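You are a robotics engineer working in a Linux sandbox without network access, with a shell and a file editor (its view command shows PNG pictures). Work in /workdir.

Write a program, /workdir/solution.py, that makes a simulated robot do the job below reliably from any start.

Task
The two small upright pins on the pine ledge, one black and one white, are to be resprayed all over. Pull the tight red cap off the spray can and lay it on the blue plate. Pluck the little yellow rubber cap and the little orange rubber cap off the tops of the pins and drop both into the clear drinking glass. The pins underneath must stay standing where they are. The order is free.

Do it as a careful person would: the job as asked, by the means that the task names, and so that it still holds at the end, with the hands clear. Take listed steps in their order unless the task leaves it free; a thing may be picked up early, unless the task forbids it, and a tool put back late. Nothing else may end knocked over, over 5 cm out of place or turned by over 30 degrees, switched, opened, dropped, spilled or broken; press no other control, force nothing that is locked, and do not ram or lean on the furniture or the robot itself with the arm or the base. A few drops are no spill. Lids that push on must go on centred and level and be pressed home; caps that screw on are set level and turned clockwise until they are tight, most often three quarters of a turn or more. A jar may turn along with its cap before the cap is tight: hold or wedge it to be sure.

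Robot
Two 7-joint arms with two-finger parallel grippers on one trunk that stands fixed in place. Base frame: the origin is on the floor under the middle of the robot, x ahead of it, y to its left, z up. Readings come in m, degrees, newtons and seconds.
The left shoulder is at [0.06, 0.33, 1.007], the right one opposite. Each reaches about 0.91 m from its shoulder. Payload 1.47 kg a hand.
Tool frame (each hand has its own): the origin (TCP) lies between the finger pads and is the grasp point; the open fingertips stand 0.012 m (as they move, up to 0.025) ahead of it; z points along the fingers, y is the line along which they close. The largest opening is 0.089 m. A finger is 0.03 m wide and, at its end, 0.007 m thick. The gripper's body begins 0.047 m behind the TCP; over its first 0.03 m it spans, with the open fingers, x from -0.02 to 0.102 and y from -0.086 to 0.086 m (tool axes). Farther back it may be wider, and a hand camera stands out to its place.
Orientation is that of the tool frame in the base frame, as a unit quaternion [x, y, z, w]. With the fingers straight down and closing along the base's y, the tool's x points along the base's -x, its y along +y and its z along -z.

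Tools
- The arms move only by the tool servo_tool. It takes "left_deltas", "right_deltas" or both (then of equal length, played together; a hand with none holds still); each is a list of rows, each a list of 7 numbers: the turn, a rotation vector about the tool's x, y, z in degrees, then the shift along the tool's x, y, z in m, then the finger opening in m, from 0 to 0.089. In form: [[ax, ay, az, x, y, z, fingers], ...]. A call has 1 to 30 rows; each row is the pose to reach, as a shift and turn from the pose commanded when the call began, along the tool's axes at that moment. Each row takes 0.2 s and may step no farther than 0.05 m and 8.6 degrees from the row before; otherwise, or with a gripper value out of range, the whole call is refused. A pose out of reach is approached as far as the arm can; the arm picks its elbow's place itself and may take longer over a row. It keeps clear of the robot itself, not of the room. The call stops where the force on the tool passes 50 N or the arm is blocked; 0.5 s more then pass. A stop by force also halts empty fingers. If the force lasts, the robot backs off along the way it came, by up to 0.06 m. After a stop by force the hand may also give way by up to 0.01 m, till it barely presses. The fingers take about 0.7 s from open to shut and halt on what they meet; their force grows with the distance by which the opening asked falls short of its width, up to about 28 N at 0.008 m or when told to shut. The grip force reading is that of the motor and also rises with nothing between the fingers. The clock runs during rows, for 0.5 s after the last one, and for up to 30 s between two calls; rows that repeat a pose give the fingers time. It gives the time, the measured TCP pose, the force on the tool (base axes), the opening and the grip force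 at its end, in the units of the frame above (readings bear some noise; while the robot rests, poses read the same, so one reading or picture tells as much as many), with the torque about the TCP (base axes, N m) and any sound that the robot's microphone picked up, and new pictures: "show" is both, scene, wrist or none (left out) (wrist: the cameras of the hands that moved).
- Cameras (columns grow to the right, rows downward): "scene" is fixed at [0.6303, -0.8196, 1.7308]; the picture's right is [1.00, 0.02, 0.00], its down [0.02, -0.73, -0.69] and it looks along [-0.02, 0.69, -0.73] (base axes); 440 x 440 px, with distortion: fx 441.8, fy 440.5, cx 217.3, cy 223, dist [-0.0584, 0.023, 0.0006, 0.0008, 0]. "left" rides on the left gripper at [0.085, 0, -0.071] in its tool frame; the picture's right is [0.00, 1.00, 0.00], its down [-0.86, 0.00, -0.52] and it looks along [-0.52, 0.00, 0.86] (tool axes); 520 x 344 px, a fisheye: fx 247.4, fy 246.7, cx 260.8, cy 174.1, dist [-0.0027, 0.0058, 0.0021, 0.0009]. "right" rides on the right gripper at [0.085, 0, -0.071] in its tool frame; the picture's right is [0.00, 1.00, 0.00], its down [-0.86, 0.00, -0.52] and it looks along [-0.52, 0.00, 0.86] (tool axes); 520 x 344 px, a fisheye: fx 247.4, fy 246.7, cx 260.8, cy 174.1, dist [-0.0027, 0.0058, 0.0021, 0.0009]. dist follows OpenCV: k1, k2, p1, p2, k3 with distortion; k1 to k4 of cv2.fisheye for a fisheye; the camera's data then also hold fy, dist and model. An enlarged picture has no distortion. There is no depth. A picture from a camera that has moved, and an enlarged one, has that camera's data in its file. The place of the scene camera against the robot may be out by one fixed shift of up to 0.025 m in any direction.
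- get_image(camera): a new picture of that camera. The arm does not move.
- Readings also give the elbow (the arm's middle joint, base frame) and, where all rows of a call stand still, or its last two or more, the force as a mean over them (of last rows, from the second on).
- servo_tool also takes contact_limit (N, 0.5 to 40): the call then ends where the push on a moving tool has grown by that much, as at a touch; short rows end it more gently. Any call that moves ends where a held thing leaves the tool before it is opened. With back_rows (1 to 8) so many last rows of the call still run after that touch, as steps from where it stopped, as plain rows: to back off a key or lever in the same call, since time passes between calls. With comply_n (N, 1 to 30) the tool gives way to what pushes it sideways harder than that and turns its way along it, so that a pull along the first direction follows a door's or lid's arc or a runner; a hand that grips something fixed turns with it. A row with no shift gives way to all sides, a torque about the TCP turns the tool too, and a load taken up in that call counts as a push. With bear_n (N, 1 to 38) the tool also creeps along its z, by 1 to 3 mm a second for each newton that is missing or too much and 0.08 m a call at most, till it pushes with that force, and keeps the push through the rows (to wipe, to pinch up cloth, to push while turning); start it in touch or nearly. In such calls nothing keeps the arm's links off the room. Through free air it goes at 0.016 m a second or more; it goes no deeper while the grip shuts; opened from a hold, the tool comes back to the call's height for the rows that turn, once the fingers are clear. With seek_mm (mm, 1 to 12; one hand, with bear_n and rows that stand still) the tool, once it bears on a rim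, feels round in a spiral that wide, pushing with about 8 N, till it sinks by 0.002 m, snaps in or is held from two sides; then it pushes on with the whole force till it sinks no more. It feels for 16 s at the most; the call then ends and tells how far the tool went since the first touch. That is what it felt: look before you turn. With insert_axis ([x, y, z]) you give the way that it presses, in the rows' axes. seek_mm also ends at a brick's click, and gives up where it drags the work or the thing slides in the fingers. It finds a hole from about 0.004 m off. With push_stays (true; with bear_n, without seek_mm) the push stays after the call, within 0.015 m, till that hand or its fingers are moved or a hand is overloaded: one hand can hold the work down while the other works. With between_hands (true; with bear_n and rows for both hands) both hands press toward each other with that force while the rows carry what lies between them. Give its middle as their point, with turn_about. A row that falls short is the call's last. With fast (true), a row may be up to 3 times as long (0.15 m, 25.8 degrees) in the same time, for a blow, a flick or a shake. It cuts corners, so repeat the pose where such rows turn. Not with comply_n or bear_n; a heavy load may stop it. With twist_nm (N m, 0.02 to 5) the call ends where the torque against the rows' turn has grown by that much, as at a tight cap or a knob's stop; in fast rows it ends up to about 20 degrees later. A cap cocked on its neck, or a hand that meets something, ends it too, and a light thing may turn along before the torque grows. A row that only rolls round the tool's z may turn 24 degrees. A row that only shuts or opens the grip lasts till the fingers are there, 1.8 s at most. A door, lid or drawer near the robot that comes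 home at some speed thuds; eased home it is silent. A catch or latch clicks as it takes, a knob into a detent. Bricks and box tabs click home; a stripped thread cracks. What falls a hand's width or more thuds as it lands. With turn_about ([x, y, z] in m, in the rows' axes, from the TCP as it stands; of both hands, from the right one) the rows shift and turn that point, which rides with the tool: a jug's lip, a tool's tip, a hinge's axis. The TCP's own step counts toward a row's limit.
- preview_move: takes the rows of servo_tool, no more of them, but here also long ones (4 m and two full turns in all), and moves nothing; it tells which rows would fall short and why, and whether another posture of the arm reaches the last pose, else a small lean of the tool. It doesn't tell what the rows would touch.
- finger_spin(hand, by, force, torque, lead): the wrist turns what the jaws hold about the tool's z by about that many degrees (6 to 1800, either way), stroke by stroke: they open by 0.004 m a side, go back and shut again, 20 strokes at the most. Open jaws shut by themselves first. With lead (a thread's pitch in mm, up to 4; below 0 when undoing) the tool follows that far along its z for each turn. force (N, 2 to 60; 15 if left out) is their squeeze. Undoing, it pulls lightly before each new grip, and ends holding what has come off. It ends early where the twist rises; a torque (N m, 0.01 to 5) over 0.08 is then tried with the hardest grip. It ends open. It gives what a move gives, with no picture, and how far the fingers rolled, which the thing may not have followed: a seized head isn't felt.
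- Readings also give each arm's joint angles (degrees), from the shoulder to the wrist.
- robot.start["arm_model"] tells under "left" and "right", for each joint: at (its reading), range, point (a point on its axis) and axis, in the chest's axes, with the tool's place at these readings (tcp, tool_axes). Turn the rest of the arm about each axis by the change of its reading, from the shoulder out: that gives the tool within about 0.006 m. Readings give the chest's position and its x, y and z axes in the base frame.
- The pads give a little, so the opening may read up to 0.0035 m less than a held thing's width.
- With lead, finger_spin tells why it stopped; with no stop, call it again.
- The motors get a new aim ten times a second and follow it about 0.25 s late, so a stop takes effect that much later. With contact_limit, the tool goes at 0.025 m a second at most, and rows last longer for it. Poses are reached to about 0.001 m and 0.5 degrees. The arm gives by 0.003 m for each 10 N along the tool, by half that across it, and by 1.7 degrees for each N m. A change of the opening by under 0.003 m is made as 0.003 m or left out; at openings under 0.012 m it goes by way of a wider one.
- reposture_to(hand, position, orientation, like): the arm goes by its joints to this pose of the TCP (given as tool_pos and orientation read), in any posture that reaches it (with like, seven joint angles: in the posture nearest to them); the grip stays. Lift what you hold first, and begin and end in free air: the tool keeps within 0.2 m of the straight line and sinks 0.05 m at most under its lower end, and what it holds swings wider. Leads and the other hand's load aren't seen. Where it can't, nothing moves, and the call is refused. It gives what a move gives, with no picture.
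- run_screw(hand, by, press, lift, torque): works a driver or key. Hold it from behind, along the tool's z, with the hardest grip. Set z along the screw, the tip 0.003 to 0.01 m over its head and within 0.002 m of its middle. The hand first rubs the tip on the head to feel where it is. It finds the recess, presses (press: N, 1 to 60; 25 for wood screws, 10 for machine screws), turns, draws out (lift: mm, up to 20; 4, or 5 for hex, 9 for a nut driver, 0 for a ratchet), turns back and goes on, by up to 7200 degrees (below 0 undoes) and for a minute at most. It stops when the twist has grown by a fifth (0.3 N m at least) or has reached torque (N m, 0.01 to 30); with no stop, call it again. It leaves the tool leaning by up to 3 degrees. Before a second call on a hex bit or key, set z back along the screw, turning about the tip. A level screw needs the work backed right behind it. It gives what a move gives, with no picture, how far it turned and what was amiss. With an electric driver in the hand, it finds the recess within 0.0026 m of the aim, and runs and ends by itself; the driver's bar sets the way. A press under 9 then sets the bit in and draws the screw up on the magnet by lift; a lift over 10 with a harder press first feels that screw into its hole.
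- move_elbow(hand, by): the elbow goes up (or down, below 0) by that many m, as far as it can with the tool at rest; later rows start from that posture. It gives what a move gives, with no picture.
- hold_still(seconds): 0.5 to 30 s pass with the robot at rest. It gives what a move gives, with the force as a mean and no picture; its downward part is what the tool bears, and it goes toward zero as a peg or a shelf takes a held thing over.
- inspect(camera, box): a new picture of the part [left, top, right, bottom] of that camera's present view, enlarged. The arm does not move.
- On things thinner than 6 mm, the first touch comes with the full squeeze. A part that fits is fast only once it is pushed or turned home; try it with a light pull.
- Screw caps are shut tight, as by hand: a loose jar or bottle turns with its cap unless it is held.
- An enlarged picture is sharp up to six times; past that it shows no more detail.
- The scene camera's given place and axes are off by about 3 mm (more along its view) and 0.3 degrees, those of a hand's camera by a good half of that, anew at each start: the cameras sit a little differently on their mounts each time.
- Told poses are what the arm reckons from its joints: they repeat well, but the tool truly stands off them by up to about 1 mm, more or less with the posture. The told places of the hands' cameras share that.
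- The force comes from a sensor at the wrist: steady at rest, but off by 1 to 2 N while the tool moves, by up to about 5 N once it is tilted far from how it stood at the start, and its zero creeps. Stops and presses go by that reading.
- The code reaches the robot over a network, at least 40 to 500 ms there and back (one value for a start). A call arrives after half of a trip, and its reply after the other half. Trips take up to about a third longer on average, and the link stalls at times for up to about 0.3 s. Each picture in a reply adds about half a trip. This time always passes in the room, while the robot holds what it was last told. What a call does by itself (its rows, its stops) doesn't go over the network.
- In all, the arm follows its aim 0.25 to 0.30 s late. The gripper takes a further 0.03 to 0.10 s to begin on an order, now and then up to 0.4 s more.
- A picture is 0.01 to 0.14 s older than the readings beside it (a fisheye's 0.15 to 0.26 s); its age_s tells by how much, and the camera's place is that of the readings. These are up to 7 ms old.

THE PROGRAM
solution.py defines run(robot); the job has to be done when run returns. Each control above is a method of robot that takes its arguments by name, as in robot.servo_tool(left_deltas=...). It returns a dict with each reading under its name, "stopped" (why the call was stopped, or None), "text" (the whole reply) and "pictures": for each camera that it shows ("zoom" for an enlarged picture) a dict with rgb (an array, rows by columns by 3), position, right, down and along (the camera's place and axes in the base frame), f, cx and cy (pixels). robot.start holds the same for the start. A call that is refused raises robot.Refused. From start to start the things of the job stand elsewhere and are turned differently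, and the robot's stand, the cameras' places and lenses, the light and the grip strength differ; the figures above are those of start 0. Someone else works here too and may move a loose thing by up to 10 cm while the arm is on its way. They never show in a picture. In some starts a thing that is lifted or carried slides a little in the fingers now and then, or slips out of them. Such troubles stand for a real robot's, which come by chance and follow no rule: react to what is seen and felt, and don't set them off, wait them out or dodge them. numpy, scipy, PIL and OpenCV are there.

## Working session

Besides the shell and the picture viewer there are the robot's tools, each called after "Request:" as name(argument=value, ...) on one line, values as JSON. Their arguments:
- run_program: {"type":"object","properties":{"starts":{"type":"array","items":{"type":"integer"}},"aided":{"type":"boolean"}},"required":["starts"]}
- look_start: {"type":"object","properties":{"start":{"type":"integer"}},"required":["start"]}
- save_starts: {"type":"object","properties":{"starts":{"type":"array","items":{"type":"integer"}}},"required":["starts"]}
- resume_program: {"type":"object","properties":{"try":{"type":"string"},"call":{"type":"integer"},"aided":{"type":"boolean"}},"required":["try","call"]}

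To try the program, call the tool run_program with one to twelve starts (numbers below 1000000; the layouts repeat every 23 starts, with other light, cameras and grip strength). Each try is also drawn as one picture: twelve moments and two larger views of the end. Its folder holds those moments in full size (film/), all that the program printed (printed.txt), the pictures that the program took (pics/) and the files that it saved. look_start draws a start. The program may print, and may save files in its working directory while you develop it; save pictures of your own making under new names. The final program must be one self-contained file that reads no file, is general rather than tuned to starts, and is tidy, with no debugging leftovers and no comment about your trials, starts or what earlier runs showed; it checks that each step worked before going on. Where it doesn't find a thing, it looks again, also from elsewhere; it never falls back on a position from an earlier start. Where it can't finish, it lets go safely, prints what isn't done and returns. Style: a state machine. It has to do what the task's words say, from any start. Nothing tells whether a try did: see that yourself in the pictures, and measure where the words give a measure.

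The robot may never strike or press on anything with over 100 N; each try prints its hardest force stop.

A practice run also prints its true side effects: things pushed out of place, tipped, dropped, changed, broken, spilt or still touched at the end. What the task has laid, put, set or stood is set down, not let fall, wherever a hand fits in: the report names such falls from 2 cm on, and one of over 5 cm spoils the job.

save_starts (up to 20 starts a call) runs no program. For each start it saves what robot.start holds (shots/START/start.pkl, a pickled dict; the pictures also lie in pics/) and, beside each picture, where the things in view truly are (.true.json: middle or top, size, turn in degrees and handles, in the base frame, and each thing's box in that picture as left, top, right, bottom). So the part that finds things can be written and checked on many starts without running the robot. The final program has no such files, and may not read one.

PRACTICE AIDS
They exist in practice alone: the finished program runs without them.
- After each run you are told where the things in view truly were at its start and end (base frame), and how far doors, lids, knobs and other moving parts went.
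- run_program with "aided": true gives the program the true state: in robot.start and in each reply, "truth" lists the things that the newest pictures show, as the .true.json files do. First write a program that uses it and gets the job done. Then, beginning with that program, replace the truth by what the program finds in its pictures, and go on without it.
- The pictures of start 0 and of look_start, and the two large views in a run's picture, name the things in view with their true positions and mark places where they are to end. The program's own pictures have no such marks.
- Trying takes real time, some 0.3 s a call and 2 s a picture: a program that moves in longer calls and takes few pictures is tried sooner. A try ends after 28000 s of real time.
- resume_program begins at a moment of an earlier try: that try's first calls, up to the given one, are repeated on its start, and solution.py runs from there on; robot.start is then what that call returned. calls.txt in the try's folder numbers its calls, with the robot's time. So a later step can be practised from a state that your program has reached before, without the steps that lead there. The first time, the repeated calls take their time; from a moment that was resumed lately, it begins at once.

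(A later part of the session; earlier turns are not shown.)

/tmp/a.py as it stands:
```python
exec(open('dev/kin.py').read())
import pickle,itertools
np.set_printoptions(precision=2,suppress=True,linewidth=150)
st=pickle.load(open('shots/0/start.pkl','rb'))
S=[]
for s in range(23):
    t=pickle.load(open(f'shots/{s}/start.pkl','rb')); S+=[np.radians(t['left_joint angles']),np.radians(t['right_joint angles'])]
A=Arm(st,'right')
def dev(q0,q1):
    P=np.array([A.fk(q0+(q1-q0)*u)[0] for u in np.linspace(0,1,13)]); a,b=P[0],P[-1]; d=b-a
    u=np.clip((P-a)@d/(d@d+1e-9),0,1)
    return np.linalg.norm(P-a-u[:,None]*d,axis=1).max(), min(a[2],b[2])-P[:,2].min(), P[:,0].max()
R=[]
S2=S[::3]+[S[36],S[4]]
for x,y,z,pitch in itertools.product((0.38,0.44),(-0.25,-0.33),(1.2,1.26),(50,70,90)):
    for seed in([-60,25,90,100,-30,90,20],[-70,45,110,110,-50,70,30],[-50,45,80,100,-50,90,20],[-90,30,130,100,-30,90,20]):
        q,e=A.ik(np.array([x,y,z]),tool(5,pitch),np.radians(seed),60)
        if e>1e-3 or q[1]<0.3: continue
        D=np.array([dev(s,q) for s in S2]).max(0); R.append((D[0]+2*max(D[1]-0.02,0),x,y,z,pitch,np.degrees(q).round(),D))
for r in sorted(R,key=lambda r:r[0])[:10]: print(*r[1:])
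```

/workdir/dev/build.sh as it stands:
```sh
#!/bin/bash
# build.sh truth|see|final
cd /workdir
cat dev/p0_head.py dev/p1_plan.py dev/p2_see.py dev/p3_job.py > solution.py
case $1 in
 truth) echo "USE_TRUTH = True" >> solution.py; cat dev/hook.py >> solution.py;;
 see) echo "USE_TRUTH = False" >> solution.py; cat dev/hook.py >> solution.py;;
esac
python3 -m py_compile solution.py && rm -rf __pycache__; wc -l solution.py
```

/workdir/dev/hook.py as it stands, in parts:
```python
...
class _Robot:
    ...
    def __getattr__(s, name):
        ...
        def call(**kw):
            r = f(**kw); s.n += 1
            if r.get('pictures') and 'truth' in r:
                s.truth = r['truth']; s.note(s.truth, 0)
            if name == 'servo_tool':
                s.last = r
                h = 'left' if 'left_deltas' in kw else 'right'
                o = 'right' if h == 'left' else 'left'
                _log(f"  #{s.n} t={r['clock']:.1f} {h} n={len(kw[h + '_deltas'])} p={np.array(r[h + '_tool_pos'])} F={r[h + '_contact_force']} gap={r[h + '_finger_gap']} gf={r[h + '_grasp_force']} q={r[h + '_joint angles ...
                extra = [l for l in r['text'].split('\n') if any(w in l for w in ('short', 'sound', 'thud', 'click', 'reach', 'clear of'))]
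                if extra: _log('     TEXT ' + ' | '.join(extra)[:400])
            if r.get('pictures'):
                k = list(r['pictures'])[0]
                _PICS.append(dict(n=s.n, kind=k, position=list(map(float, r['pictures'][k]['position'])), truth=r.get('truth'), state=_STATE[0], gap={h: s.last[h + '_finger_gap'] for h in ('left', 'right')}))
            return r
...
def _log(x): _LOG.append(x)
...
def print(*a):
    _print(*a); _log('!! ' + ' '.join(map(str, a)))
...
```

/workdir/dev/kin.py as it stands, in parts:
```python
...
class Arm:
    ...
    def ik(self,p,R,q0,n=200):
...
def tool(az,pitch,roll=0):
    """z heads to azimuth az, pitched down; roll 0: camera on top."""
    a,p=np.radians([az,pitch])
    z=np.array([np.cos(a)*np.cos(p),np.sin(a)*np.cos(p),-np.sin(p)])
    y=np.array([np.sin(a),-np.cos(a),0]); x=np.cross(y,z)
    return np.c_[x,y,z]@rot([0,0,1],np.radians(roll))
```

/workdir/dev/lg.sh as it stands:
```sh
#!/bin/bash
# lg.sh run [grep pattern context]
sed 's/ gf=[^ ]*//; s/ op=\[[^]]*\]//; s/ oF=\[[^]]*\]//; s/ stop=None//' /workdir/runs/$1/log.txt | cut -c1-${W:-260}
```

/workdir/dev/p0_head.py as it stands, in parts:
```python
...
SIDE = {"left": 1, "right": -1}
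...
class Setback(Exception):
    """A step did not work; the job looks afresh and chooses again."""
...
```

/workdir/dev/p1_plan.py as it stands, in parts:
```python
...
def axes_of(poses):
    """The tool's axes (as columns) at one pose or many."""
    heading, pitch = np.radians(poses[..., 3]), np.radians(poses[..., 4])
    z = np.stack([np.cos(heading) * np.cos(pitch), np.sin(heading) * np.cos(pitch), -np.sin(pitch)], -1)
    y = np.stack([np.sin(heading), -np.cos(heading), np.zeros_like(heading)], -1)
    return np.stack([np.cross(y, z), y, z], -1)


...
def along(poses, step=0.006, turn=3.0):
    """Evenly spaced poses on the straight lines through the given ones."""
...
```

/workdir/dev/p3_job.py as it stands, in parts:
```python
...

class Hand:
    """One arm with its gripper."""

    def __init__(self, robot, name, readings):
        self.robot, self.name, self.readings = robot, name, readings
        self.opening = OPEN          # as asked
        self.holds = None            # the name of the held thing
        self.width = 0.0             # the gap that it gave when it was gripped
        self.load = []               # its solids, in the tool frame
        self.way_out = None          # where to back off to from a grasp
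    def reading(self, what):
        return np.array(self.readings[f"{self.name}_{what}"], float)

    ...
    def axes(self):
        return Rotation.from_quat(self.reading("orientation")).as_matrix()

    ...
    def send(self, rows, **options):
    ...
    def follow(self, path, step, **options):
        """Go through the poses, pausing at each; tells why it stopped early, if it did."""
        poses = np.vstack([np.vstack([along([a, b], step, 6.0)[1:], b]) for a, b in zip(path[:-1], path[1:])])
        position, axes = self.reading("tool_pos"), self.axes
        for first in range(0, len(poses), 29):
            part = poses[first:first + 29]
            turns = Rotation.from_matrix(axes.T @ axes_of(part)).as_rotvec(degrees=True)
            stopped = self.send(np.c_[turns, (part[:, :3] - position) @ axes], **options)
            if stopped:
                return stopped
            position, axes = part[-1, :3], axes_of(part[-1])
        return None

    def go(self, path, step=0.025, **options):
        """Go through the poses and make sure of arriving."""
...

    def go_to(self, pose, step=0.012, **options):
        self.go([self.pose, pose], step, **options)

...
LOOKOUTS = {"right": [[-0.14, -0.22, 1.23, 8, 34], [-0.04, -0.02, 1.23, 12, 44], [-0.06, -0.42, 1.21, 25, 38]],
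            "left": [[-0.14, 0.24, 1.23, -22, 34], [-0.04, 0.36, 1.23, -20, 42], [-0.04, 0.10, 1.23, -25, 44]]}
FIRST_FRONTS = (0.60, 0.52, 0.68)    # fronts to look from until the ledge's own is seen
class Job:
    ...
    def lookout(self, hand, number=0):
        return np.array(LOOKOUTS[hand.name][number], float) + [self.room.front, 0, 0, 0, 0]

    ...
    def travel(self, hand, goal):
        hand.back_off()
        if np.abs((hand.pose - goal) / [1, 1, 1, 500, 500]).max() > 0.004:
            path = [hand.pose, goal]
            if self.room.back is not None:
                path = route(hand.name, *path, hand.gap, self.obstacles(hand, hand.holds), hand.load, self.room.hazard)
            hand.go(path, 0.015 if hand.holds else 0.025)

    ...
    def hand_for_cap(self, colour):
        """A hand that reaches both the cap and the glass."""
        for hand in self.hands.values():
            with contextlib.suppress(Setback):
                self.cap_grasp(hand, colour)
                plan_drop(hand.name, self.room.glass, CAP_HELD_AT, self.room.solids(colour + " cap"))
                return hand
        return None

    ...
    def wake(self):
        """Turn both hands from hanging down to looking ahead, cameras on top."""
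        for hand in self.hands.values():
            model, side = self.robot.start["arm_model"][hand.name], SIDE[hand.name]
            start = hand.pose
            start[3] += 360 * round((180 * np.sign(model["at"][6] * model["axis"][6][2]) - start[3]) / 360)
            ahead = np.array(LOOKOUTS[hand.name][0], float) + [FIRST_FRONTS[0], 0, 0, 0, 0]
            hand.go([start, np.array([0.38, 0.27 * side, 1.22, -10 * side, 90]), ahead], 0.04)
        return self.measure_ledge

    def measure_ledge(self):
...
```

```bash
cd /workdir; python3 - <<'EOF'
p='/workdir/dev/p3_job.py'; s=open(p).read()
s=s.replace('''        position, axes = self.reading("tool_pos"), self.axes
        for first in range(0, len(poses), 29):
            part = poses[first:first + 29]
            turns = Rotation.from_matrix(axes.T @ axes_of(part)).as_rotvec(degrees=True)
            stopped = self.send(np.c_[turns, (part[:, :3] - position) @ axes], **options)
''','''        position, axes = self.reading("tool_pos"), self.axes
        for first in range(0, len(poses), 29):
            part = poses[first:first + 29]
            stopped = self.send(rows_to(part, position, axes), **options)
''')
s=s.replace('''class Hand:
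''','''def rows_to(poses, position, axes):
    """The turns and shifts that lead to the poses from a tool at that position with those axes."""
    turns = Rotation.from_matrix(axes.T @ axes_of(poses)).as_rotvec(degrees=True)
    return np.c_[turns, (poses[:, :3] - position) @ axes]


class Hand:
''')
s=s.replace('''    def go_to(self, pose''','''    def reaches(self, path):
        poses = along(path, 0.03, 10.0)
        poses = poses[np.linspace(1, len(poses) - 1, min(len(poses) - 1, 30)).round().astype(int)]
        rows = [[*row, self.opening] for row in rows_to(poses, self.reading("tool_pos"), self.axes).tolist()]
        return "short" not in self.robot.preview_move(**{f"{self.name}_deltas": rows})["text"]

    @property
    def elbow_out(self):
        """Whether the elbow stands outward with the shoulder joints turned the way that reaches farthest."""
        first, second, third = self.reading("joint angles")[:3]
        return first < 0 < second and third > 0

    def turn_elbow_out(self):
        """Bring the arm into that posture, by way of a pose with the upper arm upright."""
        side = SIDE[self.name]
        start, upright = self.pose, np.array([0.45, 0.27 * side, 1.27, -10 * side, 90])
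        if start[4] > 80:
            start[3] += 360 * round((self.unrolled_heading() - start[3]) / 360)
        self.go([start, upright], 0.04)
        self.readings.update(self.robot.reposture_to(
            hand=self.name, position=upright[:3].tolist(), like=[-70, 9, 85, 68, -8, 115, 5],
            orientation=Rotation.from_matrix(axes_of(upright)).as_quat().tolist()))
        self.lower_elbow(1.24)

    def unrolled_heading(self):
        """About which heading a hand that points down has, counted so as to unwind its last joint."""
        model = self.robot.start["arm_model"][self.name]
        return self.reading("joint angles")[6] * np.sign(model["axis"][6][2])

    def lower_elbow(self, height):
        by = height - self.reading("elbow")[2]
        if self.elbow_out and by < -0.02:
            self.readings.update(self.robot.move_elbow(hand=self.name, by=float(by)))

    def go_to(self, pose''')
a=s.index('''        for hand in self.hands.values():
            model, side'''); b=s.index("        return self.measure_ledge\n")
s=s[:a]+'''        for hand in self.hands.values():
            hand.turn_elbow_out()
            hand.go_to(np.array(LOOKOUTS[hand.name][0], float) + [FIRST_FRONTS[0], 0, 0, 0, 0], 0.04)
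'''+s[b:]
s=s.replace('''            hand.go(path, 0.015''','''                if not hand.reaches(path):
                    raise Setback(f"the {hand.name} arm would fall short")
            hand.go(path, 0.015''')
s=s.replace('''        for hand in self.hands.values():
            self.travel(hand, self.lookout(hand))
        for number''','''        for hand in self.hands.values():
            self.travel(hand, self.lookout(hand))
            hand.lower_elbow(1.17)
        for number''')
open(p,'w').write(s)
p='/workdir/dev/hook.py'; s=open(p).read()
s=s.replace("""            if r.get('pictures'):
                k =""","""            if name in ('reposture_to', 'move_elbow'): _log(f"  #{s.n} t={r['clock']:.1f} {name} {kw['hand']} q={r[kw['hand'] + '_joint angles']} elbow={r[kw['hand'] + '_elbow']} stop={r['stopped']}")
            if name == 'preview_move' and 'short' in r['text']: _log('     PREVIEW ' + r['text'])
            if r.get('pictures'):
                k =""")
open(p,'w').write(s)
EOF
dev/build.sh truth
```

```text
1295 solution.py
```

Request:
run_program(starts=[101,103,107,108,109,110], aided=true)

```text
start 101: the program ran to its end; ended at 181 s after 99 calls; force stops 0; side effects: none; picture: runs/011_start101/film.png
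truly, at the start (base frame, m): spray can middle [0.628, 0.103, 0.974], turned -68.0 degrees; side plate middle [0.743, -0.109, 0.895], turned 13.0 degrees; masking cap middle [0.57, 0.028, 0.925], turned -180.0 degrees; tumbler middle [0.77, 0.137, 0.931], turned -160.0 degrees; masking cap middle [0.57, -0.052, 0.925], turned -180.0 degrees; plunger pin middle [0.57, 0.028, 0.9], turned -180.0 degrees; plunger pin middle [0.57, -0.052, 0.9], turned -180.0 degrees; lid middle [0.628, 0.103, 1.058], turned -68.0 degrees; fixings tub middle [0.595, 0.283, 0.935], turned -90.0 degrees
truly, at the end (base frame, m): spray can middle [0.628, 0.103, 0.974], turned -68.0 degrees; side plate middle [0.743, -0.109, 0.895], turned 13.0 degrees; tumbler middle [0.77, 0.137, 0.931], turned -160.0 degrees; plunger pin middle [0.57, 0.028, 0.9], turned 180.0 degrees; plunger pin middle [0.57, -0.052, 0.9], turned -180.0 degrees; fixings tub middle [0.595, 0.283, 0.935], turned -90.0 degrees; fixings tub middle [0.598, 0.408, 0.935], turned -90.0 degrees
truly, parts that move: spline reel turns from 0 (shut) to 360 (open) degrees: 0 at the start, 0 to 0 on the way, 0 at the end
Done.

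start 103: the program ran to its end; ended at 223 s after 152 calls; force stops 0; side effects: none; picture: runs/011_start103/film.png
truly, at the start (base frame, m): spray can middle [0.91, 0.174, 0.974], turned 154.0 degrees; side plate middle [0.818, -0.41, 0.895], turned 39.0 degrees; masking cap middle [0.72, -0.06, 0.925], turned 180.0 degrees; tumbler middle [0.832, -0.155, 0.931], turned -137.0 degrees; masking cap middle [0.72, -0.14, 0.925], turned 180.0 degrees; plunger pin middle [0.72, -0.06, 0.9], turned 180.0 degrees; plunger pin middle [0.72, -0.14, 0.9], turned 180.0 degrees
truly, at the end (base frame, m): spray can middle [0.911, 0.173, 0.974], turned 154.0 degrees; side plate middle [0.818, -0.41, 0.895], turned 39.0 degrees; masking cap middle [0.847, -0.153, 0.907], turned 128.0 degrees; tumbler middle [0.832, -0.155, 0.931], turned -137.0 degrees; plunger pin middle [0.72, -0.061, 0.9], turned 180.0 degrees; plunger pin middle [0.72, -0.141, 0.9], turned 180.0 degrees; fixings tub middle [0.745, 0.195, 0.935], turned -90.0 degrees; fixings tub middle [0.748, 0.32, 0.935], turned -90.0 degrees; fixings tub middle [0.747, 0.445, 0.935], turned -91.0 degrees
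truly, parts that move: spline reel turns from 0 (shut) to 360 (open) degrees: 0 at the start, 0 to 0 on the way, 0 at the end
Done.

start 107: the program ran to its end; ended at 428 s after 245 calls; force stops 0; side effects: none; picture: runs/011_start107/film.png
truly, at the start (base frame, m): spray can middle [0.901, 0.013, 0.974], turned 29.0 degrees; side plate middle [0.751, -0.382, 0.895], turned -91.0 degrees; masking cap middle [0.67, -0.146, 0.925], turned -180.0 degrees; tumbler middle [0.872, -0.193, 0.931], turned -118.0 degrees; masking cap middle [0.67, -0.226, 0.925], turned -180.0 degrees; plunger pin middle [0.67, -0.146, 0.9], turned -180.0 degrees; plunger pin middle [0.67, -0.226, 0.9], turned -180.0 degrees; fixings tub middle [0.695, 0.109, 0.935], turned -90.0 degrees; fixings tub middle [0.698, 0.234, 0.935], turned -90.0 degrees
truly, at the end (base frame, m): spray can middle [0.902, 0.013, 0.974], turned 24.0 degrees; side plate middle [0.751, -0.382, 0.895], turned -91.0 degrees; masking cap middle [0.684, -0.029, 0.895], turned 179.0 degrees; tumbler middle [0.872, -0.193, 0.931], turned -118.0 degrees; masking cap middle [0.89, -0.204, 0.907], turned -53.0 degrees; plunger pin middle [0.67, -0.145, 0.9], turned 180.0 degrees; plunger pin middle [0.67, -0.226, 0.9], turned -180.0 degrees; fixings tub middle [0.698, 0.234, 0.935], turned -90.0 degrees; fixings tub middle [0.697, 0.359, 0.935], turned -91.0 degrees; fixings tub middle [0.695, 0.109, 0.935], turned -90.0 degrees; fixings tub middle [0.691, 0.484, 0.935], turned -90.0 degrees
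truly, parts that move: spline reel turns from 0 (shut) to 360 (open) degrees: 0 at the start, 0 to 0 on the way, 0 at the end
yellow cap: the right arm would fall short
yellow cap: the right arm would fall short
yellow cap: the right arm would fall short
yellow cap: the right arm would fall short
yellow cap: the right arm would fall short
orange cap: the right arm would fall short
orange cap: the right arm would fall short
orange cap: the right arm would fall short
orange cap: the right arm would fall short
orange cap: the right arm would fall short
lid: the right hand did not arrive (it fell short)
lid: the right hand did not arrive (it fell short)
lid: the right hand did not arrive (it fell short)
lid: the right hand did not arrive (it fell short)
lid: the right hand did not arrive (it fell short)
Not done: the red cap is not seen on the plate.

start 108: the program ran to its end; ended at 422 s after 246 calls; force stops 0; side effects: none; picture: runs/011_start108/film.png
truly, at the start (base frame, m): spray can middle [0.718, 0.021, 0.974], turned -130.0 degrees; side plate middle [0.813, -0.376, 0.895], turned -128.0 degrees; masking cap middle [0.72, -0.114, 0.925], turned 180.0 degrees; tumbler middle [0.827, -0.143, 0.931], turned 17.0 degrees; masking cap middle [0.72, -0.194, 0.925], turned 180.0 degrees; plunger pin middle [0.72, -0.114, 0.9], turned 180.0 degrees; plunger pin middle [0.72, -0.194, 0.9], turned 180.0 degrees; lid middle [0.718, 0.021, 1.058], turned -130.0 degrees
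truly, at the end (base frame, m): spray can middle [0.717, 0.02, 0.974], turned -128.0 degrees; side plate middle [0.813, -0.376, 0.895], turned -128.0 degrees; masking cap middle [0.826, -0.163, 0.907], turned -65.0 degrees; tumbler middle [0.827, -0.143, 0.931], turned 17.0 degrees; plunger pin middle [0.72, -0.114, 0.9], turned 180.0 degrees; plunger pin middle [0.72, -0.194, 0.9], turned 180.0 degrees; lid middle [0.716, 0.019, 1.059], turned -129.0 degrees; fixings tub middle [0.748, 0.266, 0.935], turned -90.0 degrees; fixings tub middle [0.745, 0.141, 0.935], turned -90.0 degrees; fixings tub middle [0.747, 0.391, 0.935], turned -91.0 degrees
truly, parts that move: spline reel turns from 0 (shut) to 360 (open) degrees: 0 at the start, 0 to 0 on the way, 0 at the end
lid: the red cap does not come off
lid: the red cap does not come off
lid: the red cap does not come off
lid: the red cap does not come off
lid: the red cap does not come off
Not done: the red cap is not seen on the plate.

start 109: the program ran to its end; ended at 149 s after 78 calls; force stops 0; side effects: touch up can/cap is still touched; picture: runs/011_start109/film.png
truly, at the start (base frame, m): spray can middle [0.58, 0.179, 0.974], turned -74.0 degrees; side plate middle [0.613, -0.158, 0.895], turned 101.0 degrees; masking cap middle [0.57, 0.108, 0.925], turned 180.0 degrees; tumbler middle [0.788, -0.146, 0.931], turned 177.0 degrees; masking cap middle [0.57, 0.028, 0.925], turned 180.0 degrees; plunger pin middle [0.57, 0.108, 0.9], turned 180.0 degrees; plunger pin middle [0.57, 0.028, 0.9], turned 180.0 degrees; lid middle [0.58, 0.179, 1.058], turned -74.0 degrees
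truly, at the end (base frame, m): spray can middle [0.58, 0.179, 0.974], turned -74.0 degrees; side plate middle [0.613, -0.158, 0.895], turned 101.0 degrees; masking cap middle [0.57, 0.108, 0.925], turned 180.0 degrees; tumbler middle [0.788, -0.146, 0.931], turned 177.0 degrees; masking cap middle [0.57, 0.028, 0.925], turned 180.0 degrees; plunger pin middle [0.57, 0.108, 0.9], turned 180.0 degrees; plunger pin middle [0.57, 0.028, 0.9], turned 180.0 degrees; lid middle [0.368, -0.217, 0.875], turned -171.0 degrees; fixings tub middle [0.595, 0.363, 0.935], turned -90.0 degrees
truly, parts that move: spline reel turns from 0 (shut) to 360 (open) degrees: 0 at the start, 0 to 0 on the way, 0 at the end
making room: no way to move the can
making room: no way to move the can
making room: no way to move the can
making room: no way to move the can
making room: no way to move the can
lid: no way to reach the plate
lid: no way to reach the plate
lid: no way to reach the plate
lid: no way to reach the plate
lid: no way to reach the plate
lid: the lid met nothing to stand on
lid: the lid met nothing to stand on
lid: the lid met nothing to stand on
lid: the lid met nothing to stand on
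lid: the lid met nothing to stand on
lid: the lid met nothing to stand on
Not done: the orange cap is not seen in the glass; the yellow cap is not seen in the glass; the red cap is not seen on the plate.

start 110: the program ran to its end; ended at 296 s after 179 calls; force stops 0; side effects: none; picture: runs/011_start110/film.png
truly, at the start (base frame, m): spray can middle [0.865, 0.071, 0.974], turned 108.0 degrees; side plate middle [0.775, -0.406, 0.895], turned 24.0 degrees; masking cap middle [0.72, -0.156, 0.925], turned -180.0 degrees; tumbler middle [0.868, -0.133, 0.931], turned 108.0 degrees; masking cap middle [0.72, -0.236, 0.925], turned -180.0 degrees; plunger pin middle [0.72, -0.156, 0.9], turned -180.0 degrees; plunger pin middle [0.72, -0.236, 0.9], turned -180.0 degrees; fixings tub middle [0.751, 0.599, 0.935], turned -88.0 degrees; fixings tub middle [0.747, 0.724, 0.935], turned -88.0 degrees; fixings tub middle [0.741, 0.474, 0.935], turned -90.0 degrees; fixings tub middle [0.742, 0.849, 0.935], turned -92.0 degrees
truly, at the end (base frame, m): spray can middle [0.866, 0.072, 0.974], turned 106.0 degrees; side plate middle [0.775, -0.406, 0.895], turned 24.0 degrees; masking cap middle [0.882, -0.138, 0.907], turned -27.0 degrees; tumbler middle [0.868, -0.133, 0.931], turned 108.0 degrees; plunger pin middle [0.72, -0.156, 0.9], turned 180.0 degrees; plunger pin middle [0.72, -0.236, 0.9], turned -180.0 degrees; fixings tub middle [0.748, 0.224, 0.935], turned -90.0 degrees; fixings tub middle [0.747, 0.349, 0.935], turned -91.0 degrees; fixings tub middle [0.745, 0.099, 0.935], turned -90.0 degrees; lid middle [0.764, -0.405, 0.917], turned 5.0 degrees; fixings tub middle [0.741, 0.474, 0.935], turned -90.0 degrees
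truly, parts that move: spline reel turns from 0 (shut) to 360 (open) degrees: 0 at the start, 0 to 0 on the way, 0 at the end
lid: no way to reach the red cap
lid: no way to reach the red cap
Done.
```

```bash
cd /workdir; dev/lg.sh 011_start107 | head -14 | cut -c1-170; dev/lg.sh 011_start107 | grep -B7 -A1 '!! yellow' | head -12; dev/lg.sh 011_start107 | grep -B4 -A1 '!! lid' | head -7; echo; W=330 dev/lg.sh 011_start108 | grep -B14 '!! lid' | head -1 >/dev/null; grep -A22 '== pull_lid' runs/011_start108/log.txt | head -24 | sed 's/ q=\[[^]]*\]//' | cut -c1-250
```

```text
== wake task=ledge t=0 #0
  #1 t=6.5 right n=29 p=[ 0.45   -0.2703  1.27  ] F=[0.0, 0.3, -0.6] gap=0.0888 q=[33.0, -2.5, -23.1, 67.3, -0.9, 115.0, -0.3]
  #2 t=7.5 right n=1 p=[ 0.45   -0.2703  1.2699] F=[-0.1, 0.1, -0.4] gap=0.0888 q=[33.0, -2.5, -23.1, 67.3, -1.0, 115.0, -0.4]
  #3 t=10.2 reposture_to right q=[-50.5, -4.5, 54.3, 67.5, 3.9, 114.9, -4.6] elbow=[0.098, -0.3091, 1.301]
  #4 t=13.2 right n=11 p=[ 0.4602 -0.2204  1.23  ] F=[-0.3, 0.7, -0.5] gap=0.0888 q=[-36.9, -60.4, 32.1, 135.6, 53.5, 48.4, -30.5]
  #5 t=19.8 left n=29 p=[0.4505 0.2706 1.2702] F=[0.0, -0.1, -0.3] gap=0.0888 q=[9.8, -2.3, -1.2, 67.3, 0.1, 114.8, -1.2]
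  #6 t=20.8 left n=1 p=[0.4503 0.2703 1.2699] F=[-0.3, 0.2, -0.2] gap=0.0888 q=[9.8, -2.4, -1.1, 67.4, 0.0, 114.8, -1.3]
  #7 t=23.2 reposture_to left q=[-63.6, -6.3, 64.4, 67.3, 6.5, 115.3, -6.6] elbow=[0.0981, 0.2999, 1.301]
  #8 t=26.2 left n=11 p=[0.4597 0.2399 1.2296] F=[-0.6, 0.1, -0.4] gap=0.0888 q=[-39.0, -55.7, 25.3, 134.5, 62.1, 58.6, -52.4]
== measure_ledge task=ledge t=26 #8
== survey task=ledge t=26 #10
== choose task=survey t=26 #13
== pluck_cap task=orange cap t=26 #13
  #14 t=29.8 right n=2 p=[ 0.4604 -0.2202  1.2301] F=[0.0, 0.9, -0.4] gap=0.0444 q=[-36.9, -60.3, 32.1, 135.5, 53.4, 48.5, -30.5]
  #36 t=67.0 right n=6 p=[ 0.6366 -0.1567  0.9516] F=[-0.5, 0.2, -0.1] gap=0.044 q=[161.4, -16.0, -131.7, 126.9, 61.1, -18.8, -61.4]
  #38 t=69.8 right n=4 p=[ 0.6622 -0.1477  0.9283] F=[-0.1, 0.4, -0.1] gap=0.044 q=[165.7, -24.9, -134.0, 119.8, 63.7, -22.9, -68.3]
   at yellow cap: right [ 0.6622 -0.1477  0.9283 16.8833 40.1689]
  #39 t=71.7 right n=2 p=[ 0.6622 -0.1477  0.9283] F=[-0.4, 0.4, 0.0] gap=0.0224 q=[165.7, -24.9, -134.0, 119.8, 63.6, -22.9, -68.3]
  #40 t=74.1 right n=8 p=[ 0.6624 -0.1478  0.9579] F=[-0.4, 0.4, -0.4] gap=0.0224 q=[160.0, -25.8, -125.1, 112.2, 85.7, -24.8, -92.6]
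== drop_cap task=yellow cap t=74 #40
     PREVIEW right hand would fall short: row 7, 8 (row 7: joint 1 at its end (1 is at the shoulder); short by 0.026 m and 1.0 degrees; another posture of the arm reaches the last pose)
!! yellow cap: the right arm would fall short
== recover task=yellow cap t=74 #41
== survey task=yellow cap t=74 #41
  #43 t=81.3 right n=25 p=[ 0.4575 -0.2207  1.2294] F=[-0.3, 0.3, -0.6] gap=0.0224 q=[88.0, -33.0, -30.4, 110.7, 117.9, -64.6, -120.4]
== choose task=survey t=81 #45
  #126 t=220.3 right n=2 p=[ 0.4576 -0.2209  1.2296] F=[-0.4, 0.1, -0.4] gap=0.0888 q=[101.6, -38.6, -35.2, 112.1, 109.2, -72.7, -115.8]
  #128 t=225.4 right n=13 p=[ 0.6911 -0.0999  1.1269] F=[-0.1, 0.1, -0.3] gap=0.0888 q=[22.9, 39.2, 7.5, 39.6, 158.4, -56.1, -157.5]
  #130 t=228.3 right n=6 p=[ 0.7147 -0.0956  1.1035] F=[-0.2, 0.0, -0.6] gap=0.0888 q=[21.6, 50.4, 16.1, 24.6, 150.5, -60.2, -158.9]
     TEXT right hand out of reach, approached as far as the arm can: row 4 (row 4: the arm is stretched; short by 0.01 m and 0.0 degrees)
!! lid: the right hand did not arrive (it fell short)
== recover task=lid t=228 #130
--

== pull_lid task=lid t=150 #88
  #89 t=151.2 right n=2 p=[ 0.4767 -0.2199  1.2287] F=[1.0, 0.3, 1.2] gap=0.0888 gf=0.1 oF=[-0.8, -0.9, 0.8] op=[0.6931, -0.01, 0.9404] stop=None
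  #91 t=154.9 right n=12 p=[ 0.6379 -0.0309  1.1265] F=[1.0, 0.2, 0.9] gap=0.0888 gf=0.1 oF=[-0.9, -0.3, 0.5] op=[0.6931, -0.01, 0.9404] stop=None
  #93 t=158.6 right n=6 p=[ 0.6752 -0.0187  1.0901] F=[1.0, 0.2, 0.9] gap=0.0888 gf=0.0 oF=[0.1, -1.2, 1.6] op=[0.6931, -0.0101, 0.9404] stop=None
  #95 t=161.7 right n=5 p=[ 0.7007 -0.0116  1.0656] F=[1.1, 0.0, 0.8] gap=0.0888 gf=0.0 oF=[-0.7, -1.4, 0.7] op=[0.6931, -0.01, 0.9404] stop=None
   at lid: right [ 0.7007 -0.0116  1.0656 16.5828 42.062 ]
  #96 t=163.5 right n=2 p=[ 0.7007 -0.012   1.066 ] F=[0.6, -0.9, 1.2] gap=0.0648 gf=27.4 oF=[0.1, -0.4, 1.0] op=[0.6931, -0.0098, 0.9404] stop=None
  #97 t=164.6 right n=17 p=[ 0.7007 -0.0119  1.0661] F=[0.6, -0.9, 1.3] gap=0.0648 gf=28.0 oF=[0.1, -0.1, 1.0] op=[0.6931, -0.0098, 0.9404] stop=None
     TEXT right hand out of reach, approached as far as the arm can: row 1 (row 1: the arm is stretched; short by 0.004 m and 0.0 degrees)
  #98 t=165.8 right n=2 p=[ 0.7006 -0.0121  1.0663] F=[-0.1, -1.9, 0.8] gap=0.0648 gf=27.4 oF=[2.7, -0.4, 3.2] op=[0.6931, -0.01, 0.9404] stop=None
  #99 t=167.5 right n=2 p=[ 0.7013 -0.0115  1.0662] F=[0.8, -0.1, 0.7] gap=0.0888 gf=0.1 oF=[1.1, -0.1, 1.0] op=[0.693, -0.01, 0.9404] stop=None
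!! lid: the red cap does not come off
== recover task=lid t=168 #99
  #100 t=170.2 right n=9 p=[ 0.6375 -0.0307  1.1263] F=[0.9, 0.4, 0.8] gap=0.0888 gf=0.0 oF=[0.4, -0.5, 0.7] op=[0.6931, -0.0101, 0.9404] stop=None
  #101 t=171.4 left n=21 p=[ 0.693  -0.0101  0.9404] F=[0.6, -1.1, 1.3] gap=0.0655 gf=27.8 oF=[1.1, 0.3, 0.9] op=[0.6376, -0.0308, 1.1262] stop=stopped in row 2 (left hand): the force on the tool changed by as much as was asked; the commanded pose no
  #102 t=172.9 left n=2 p=[ 0.693  -0.0101  0.9404] F=[0.0, -1.0, 0.8] gap=0.0888 gf=0.1 oF=[1.0, -0.1, 0.9] op=[0.6376, -0.0308, 1.1262] stop=None
== survey task=lid t=173 #102
  #104 t=176.5 right n=12 p=[ 0.4774 -0.2204  1.2298] F=[1.0, 0.7, 1.0] gap=0.0888 gf=0.1 oF=[0.0, -0.8, 0.7] op=[0.693, -0.0101, 0.9403] stop=None
  #105 t=177.8 move_elbow right elbow=[0.2209, -0.472, 1.2132] stop=None
  #106 t=180.5 left n=9 p=[0.6056 0.0029 0.9606] F=[0.0, -0.8, 0.8] gap=0.0888 gf=0.1 oF=[0.9, 0.3, 1.1] op=[0.4775, -0.2196, 1.2293] stop=None
  #108 t=185.1 left n=17 p=[0.477  0.238  1.2312] F=[-0.1, -0.6, 0.1] gap=0.0888 gf=0.1 oF=[0.9, 0.3, 1.1] op=[0.4775, -0.2196, 1.2293] stop=None
  #109 t=186.3 left n=2 p=[0.4786 0.2394 1.23  ] F=[0.0, -0.3, 0.1] gap=0.0888 gf=0.1 oF=[1.2, 0.3, 1.1] op=[0.4775, -0.2196, 1.2293] stop=None
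== choose task=survey t=186 #111
--
```

```bash
cd /workdir; for s in 101 103 108 109 110; do echo $s; dev/lg.sh 011_start$s | head -12 | grep -v 'n=1 \|n=29\|==' | sed 's/F=.*q=/q=/' | cut -c1-150; done; grep -A9 '== pull_lid' runs/011_start108/log.txt | head -10 | grep -o 'q=\[[^]]*\]'; grep -h "at lid\|at can\|MOVED" runs/011_start108/log.txt runs/011_start110/log.txt | head -30
```

```text
101
  #3 t=10.0 reposture_to right q=[-65.1, -6.3, 65.9, 67.1, 6.6, 115.4, -6.5] elbow=[0.099, -0.3001, 1.3011]
  #4 t=12.9 right n=11 p=[ 0.4596 -0.2195  1.2295] q=[-43.0, -64.0, 33.7, 135.0, 58.9, 53.3, -34.3]
  #7 t=23.5 reposture_to left q=[-62.8, -6.4, 63.6, 67.4, 6.5, 115.2, -6.6] elbow=[0.0981, 0.3001, 1.301]
  #8 t=26.5 left n=11 p=[0.4597 0.2397 1.2296] q=[-39.5, -55.9, 25.5, 134.4, 62.4, 59.0, -52.2]
  #11 t=29.1 right n=5 p=[ 0.3801 -0.2204  1.2294] q=[-37.1, -77.7, 24.6, 141.6, 53.0, 62.9, -30.0]
  #12 t=30.9 left n=5 p=[0.3801 0.2402 1.2295] q=[-35.2, -70.6, 16.5, 141.8, 57.1, 67.7, -48.8]
103
  #3 t=9.8 reposture_to right q=[-54.0, -4.8, 57.3, 67.5, 4.4, 114.9, -5.1] elbow=[0.0979, -0.3068, 1.301]
  #4 t=12.6 right n=11 p=[ 0.4595 -0.2206  1.2302] q=[-38.8, -61.5, 32.6, 135.2, 54.7, 50.1, -31.4]
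  #7 t=22.3 reposture_to left q=[-58.2, -5.7, 60.1, 67.6, 5.6, 115.0, -5.9] elbow=[0.0971, 0.304, 1.3009]
  #8 t=25.1 left n=11 p=[0.4604 0.2398 1.2293] q=[-37.8, -55.3, 25.1, 134.7, 61.3, 57.3, -51.8]
  #12 t=26.8 right n=4 p=[ 0.5101 -0.2207  1.2301] q=[-43.3, -52.3, 38.4, 129.7, 56.8, 44.4, -33.1]
108
  #3 t=10.8 reposture_to right q=[-63.5, -6.2, 64.5, 67.3, 6.3, 115.2, -6.5] elbow=[0.098, -0.3011, 1.3011]
  #4 t=13.8 right n=11 p=[ 0.459  -0.2201  1.2302] q=[-42.9, -63.8, 33.4, 134.8, 58.7, 53.4, -33.7]
  #7 t=24.1 reposture_to left q=[-57.1, -4.6, 60.3, 67.0, 4.5, 115.3, -4.9] elbow=[0.0999, 0.3072, 1.301]
  #8 t=27.1 left n=11 p=[0.4597 0.2403 1.2301] q=[-35.9, -54.7, 24.1, 135.0, 60.7, 56.3, -51.8]
  #11 t=30.0 right n=5 p=[ 0.3799 -0.2204  1.2301] q=[-36.8, -77.4, 24.5, 141.3, 52.4, 62.8, -29.6]
  #12 t=31.8 left n=5 p=[0.3797 0.2399 1.2294] q=[-32.7, -70.1, 16.4, 141.9, 55.0, 65.7, -46.8]
109
  #3 t=10.2 reposture_to right q=[-66.0, -6.6, 66.5, 67.1, 6.7, 115.4, -6.9] elbow=[0.0991, -0.2989, 1.3001]
  #4 t=13.2 right n=11 p=[ 0.4602 -0.22    1.2296] q=[-43.5, -64.0, 33.7, 134.8, 59.3, 53.7, -34.2]
  #7 t=23.2 reposture_to left q=[-50.4, -4.2, 54.5, 67.3, 3.7, 115.1, -4.4] elbow=[0.0988, 0.3099, 1.301]
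  #8 t=26.2 left n=11 p=[0.4602 0.2396 1.2304] q=[-32.6, -53.5, 23.0, 135.0, 58.0, 54.0, -50.0]
  #12 t=29.2 right n=5 p=[ 0.3615 -0.2201  1.2296] q=[-36.9, -81.0, 22.7, 142.3, 51.7, 66.1, -29.1]
110
  #3 t=10.2 reposture_to right q=[-54.2, -5.1, 57.1, 67.7, 4.9, 114.8, -5.4] elbow=[0.097, -0.3061, 1.3008]
  #4 t=13.1 right n=11 p=[ 0.4604 -0.2208  1.23  ] q=[-39.6, -61.6, 32.9, 134.9, 54.8, 50.6, -31.3]
  #6 t=21.1 left n=4 p=[0.4498 0.2697 1.2709] q=[-3.8, -2.5, 11.9, 67.4, 0.5, 114.8, -1.5]
  #7 t=23.2 reposture_to left q=[-65.9, -7.1, 65.8, 67.4, 7.1, 115.3, -7.1] elbow=[0.0979, 0.297, 1.3]
  #8 t=26.1 left n=11 p=[0.4609 0.2398 1.2298] q=[-40.1, -55.9, 25.6, 134.5, 63.4, 59.3, -53.1]
  #12 t=28.1 right n=3 p=[ 0.5098 -0.2195  1.2301] q=[-42.7, -52.1, 38.3, 130.0, 56.8, 43.8, -33.2]
q=[-51.8, 53.2, 138.1, 111.2, 90.4, -92.0, -112.5]
q=[-0.2, 49.2, 84.8, 61.3, 93.1, -72.1, -130.7]
q=[6.8, 55.4, 80.6, 50.4, 90.5, -69.1, -136.1]
q=[21.4, 62.6, 78.3, 22.7, 88.9, -68.3, -151.1]
q=[21.4, 62.6, 78.3, 22.7, 88.9, -68.3, -151.1]
q=[21.4, 62.6, 78.3, 22.7, 88.9, -68.3, -151.1]
q=[18.7, 61.8, 78.3, 27.9, 89.2, -68.1, -148.2]
   at can: left [  0.7104   0.0273   1.0122 -45.2655  21.9795]
   MOVED spray can [0.718 0.021 0.974] -> [ 0.703 -0.011  0.974]
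   MOVED lid [0.718 0.021 1.058] -> [ 0.703 -0.011  1.058]
   at can: left [ 0.6932 -0.0101  0.9403 -8.2204 12.1143]
   at lid: right [ 0.7007 -0.0116  1.0656 16.5828 42.062 ]
   at can: left [ 0.693  -0.0096  0.9403 -8.041  12.265 ]
   at lid: right [ 0.7011 -0.0124  1.0649 16.334  41.9957]
   at can: left [ 0.6939 -0.0098  0.9399 -7.9201 11.4847]
   at lid: right [ 0.7012 -0.0113  1.0656 16.5648 41.9215]
   at can: left [ 0.6935 -0.0097  0.94   -7.5954 11.9694]
   at lid: right [ 0.7015 -0.0116  1.0663 16.4216 42.0336]
   at can: left [ 0.6936 -0.0096  0.94   -7.9015 11.7954]
   at lid: right [ 0.7015 -0.0123  1.0649 16.523  41.8697]
   at can: left [  0.6966  -0.0037   1.0111 -47.6418  21.8714]
   MOVED spray can [ 0.704 -0.011  0.974] -> [0.717 0.02  0.974]
   MOVED lid [ 0.704 -0.011  1.059] -> [0.716 0.019 1.059]
   at can: left [  0.8563   0.0754   1.0118 -27.8691  26.1661]
   MOVED spray can [0.865 0.071 0.974] -> [ 0.712 -0.03   0.974]
   MOVED lid [0.865 0.071 1.058] -> [ 0.712 -0.03   1.058]
   at can: left [  0.7033  -0.0248   1.0116 -28.6886  22.2973]
   at can: left [  0.703   -0.026    1.0128 -28.9438  22.049 ]
   at can: left [  0.7044  -0.023    1.0119 -48.9027  12.1353]
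   at can: left [  0.7041  -0.0231   1.0117 -48.8955  12.282 ]
   at can: left [  0.7041  -0.0225   1.0121 -48.8348  12.0675]
   at lid: right [ 0.7108 -0.0306  1.0662 84.7176 42.2245]
   MOVED lid [ 0.711 -0.03   1.058] -> [ 0.764 -0.405  0.944]
   MOVED lid [ 0.764 -0.405  0.944] -> [ 0.764 -0.405  0.917]
   at can: left [  0.7018  -0.0249   1.0117 -28.8783  25.623 ]
   MOVED spray can [ 0.711 -0.03   0.974] -> [0.866 0.072 0.974]
```

```bash
cd /workdir; cat > /tmp/b.py <<'EOF'
exec(open('/tmp/a.py').read().split('R=[]')[0])
Q0=[np.radians(s) for s in([33.0, -2.5, -23.1, 67.3, -0.9, 115.0, -0.3],[9.8, -2.3, -1.2, 67.3, 0.1, 114.8, -1.2],[-3.8, -2.5, 11.9, 67.4, 0.5, 114.8, -1.5],[70,-6,-60,67,-6,115,6])]
for P in([0.48,-0.27,1.27],[0.50,-0.27,1.27],[0.50,-0.27,1.25]):
    for seed in([10,5,0,60,0,115,0],[-50,12,60,60,-10,115,10],[-50,18,70,60,-15,115,10]):
        q,e=A.ik(np.array(P),tool(10,90),np.radians(seed)); print('   ',P,np.degrees(q).round(),np.round([dev(s,q) for s in Q0],3).max(0))
EOF
python3 /tmp/b.py; grep -h '^ledge' runs/00[89]*/log.txt runs/011*/log.txt | sed 's/np.float64//g' | python3 -c "
import sys,re
for l in sys.stdin: print([round(float(x),3) for x in re.findall(r'-?\d+\.\d+',l)])"
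```

```text
    [0.48, -0.27, 1.27] [  9.   5.  -1.  59.   0. 117.  -2.] [0.02 0.   0.48]
    [0.48, -0.27, 1.27] [-46.   9.  65.  59. -10. 117.   5.] [0.02 0.01 0.48]
    [0.48, -0.27, 1.27] [-51.  12.  74.  58. -13. 118.   7.] [0.03 0.02 0.48]
    [0.5, -0.27, 1.27] [  9.  10.  -1.  52.   0. 118.  -2.] [0.03 0.   0.5 ]
    [0.5, -0.27, 1.27] [-35.  17.  64.  51. -18. 120.   9.] [0.04 0.02 0.5 ]
    [0.5, -0.27, 1.27] [-38.  19.  70.  51. -21. 121.  10.] [0.04 0.02 0.5 ]
    [0.5, -0.27, 1.25] [  9.   6.  -1.  61.   0. 113.  -2.] [0.02 0.   0.5 ]
    [0.5, -0.27, 1.25] [-44.  11.  65.  61. -11. 114.   5.] [0.03 0.01 0.5 ]
    [0.5, -0.27, 1.25] [-49.  14.  73.  61. -15. 114.   8.] [0.03 0.02 0.5 ]
[0.646, 0.998, -0.9, 0.682, 0.81, 0.068]
[0.506, 0.842, -0.384, 0.53, 0.666, 0.216]
[0.646, 0.998, -0.536, 0.678, 0.814, 0.004]
[0.65, 0.998, -0.536, 0.682, 0.814, 0.136]
[0.694, 1.042, -0.536, 0.726, 0.866, 0.12]
[0.646, 0.994, -0.536, 0.678, 0.814, 0.048]
[0.646, 0.994, -0.484, 0.678, 0.818, 0.192]
[0.506, 0.842, -0.384, 0.53, 0.666, 0.216]
[0.65, 1.002, -0.536, 0.682, 0.814, 0.14]
[0.598, 0.946, -0.492, 0.634, 0.766, 0.056]
[0.618, 0.998, -0.532, 0.678, 0.814, 0.076]
[0.502, 0.846, -0.372, 0.526, 0.666, -0.176]
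[0.65, 1.002, -0.536, 0.682, 0.818, 0.04]
```

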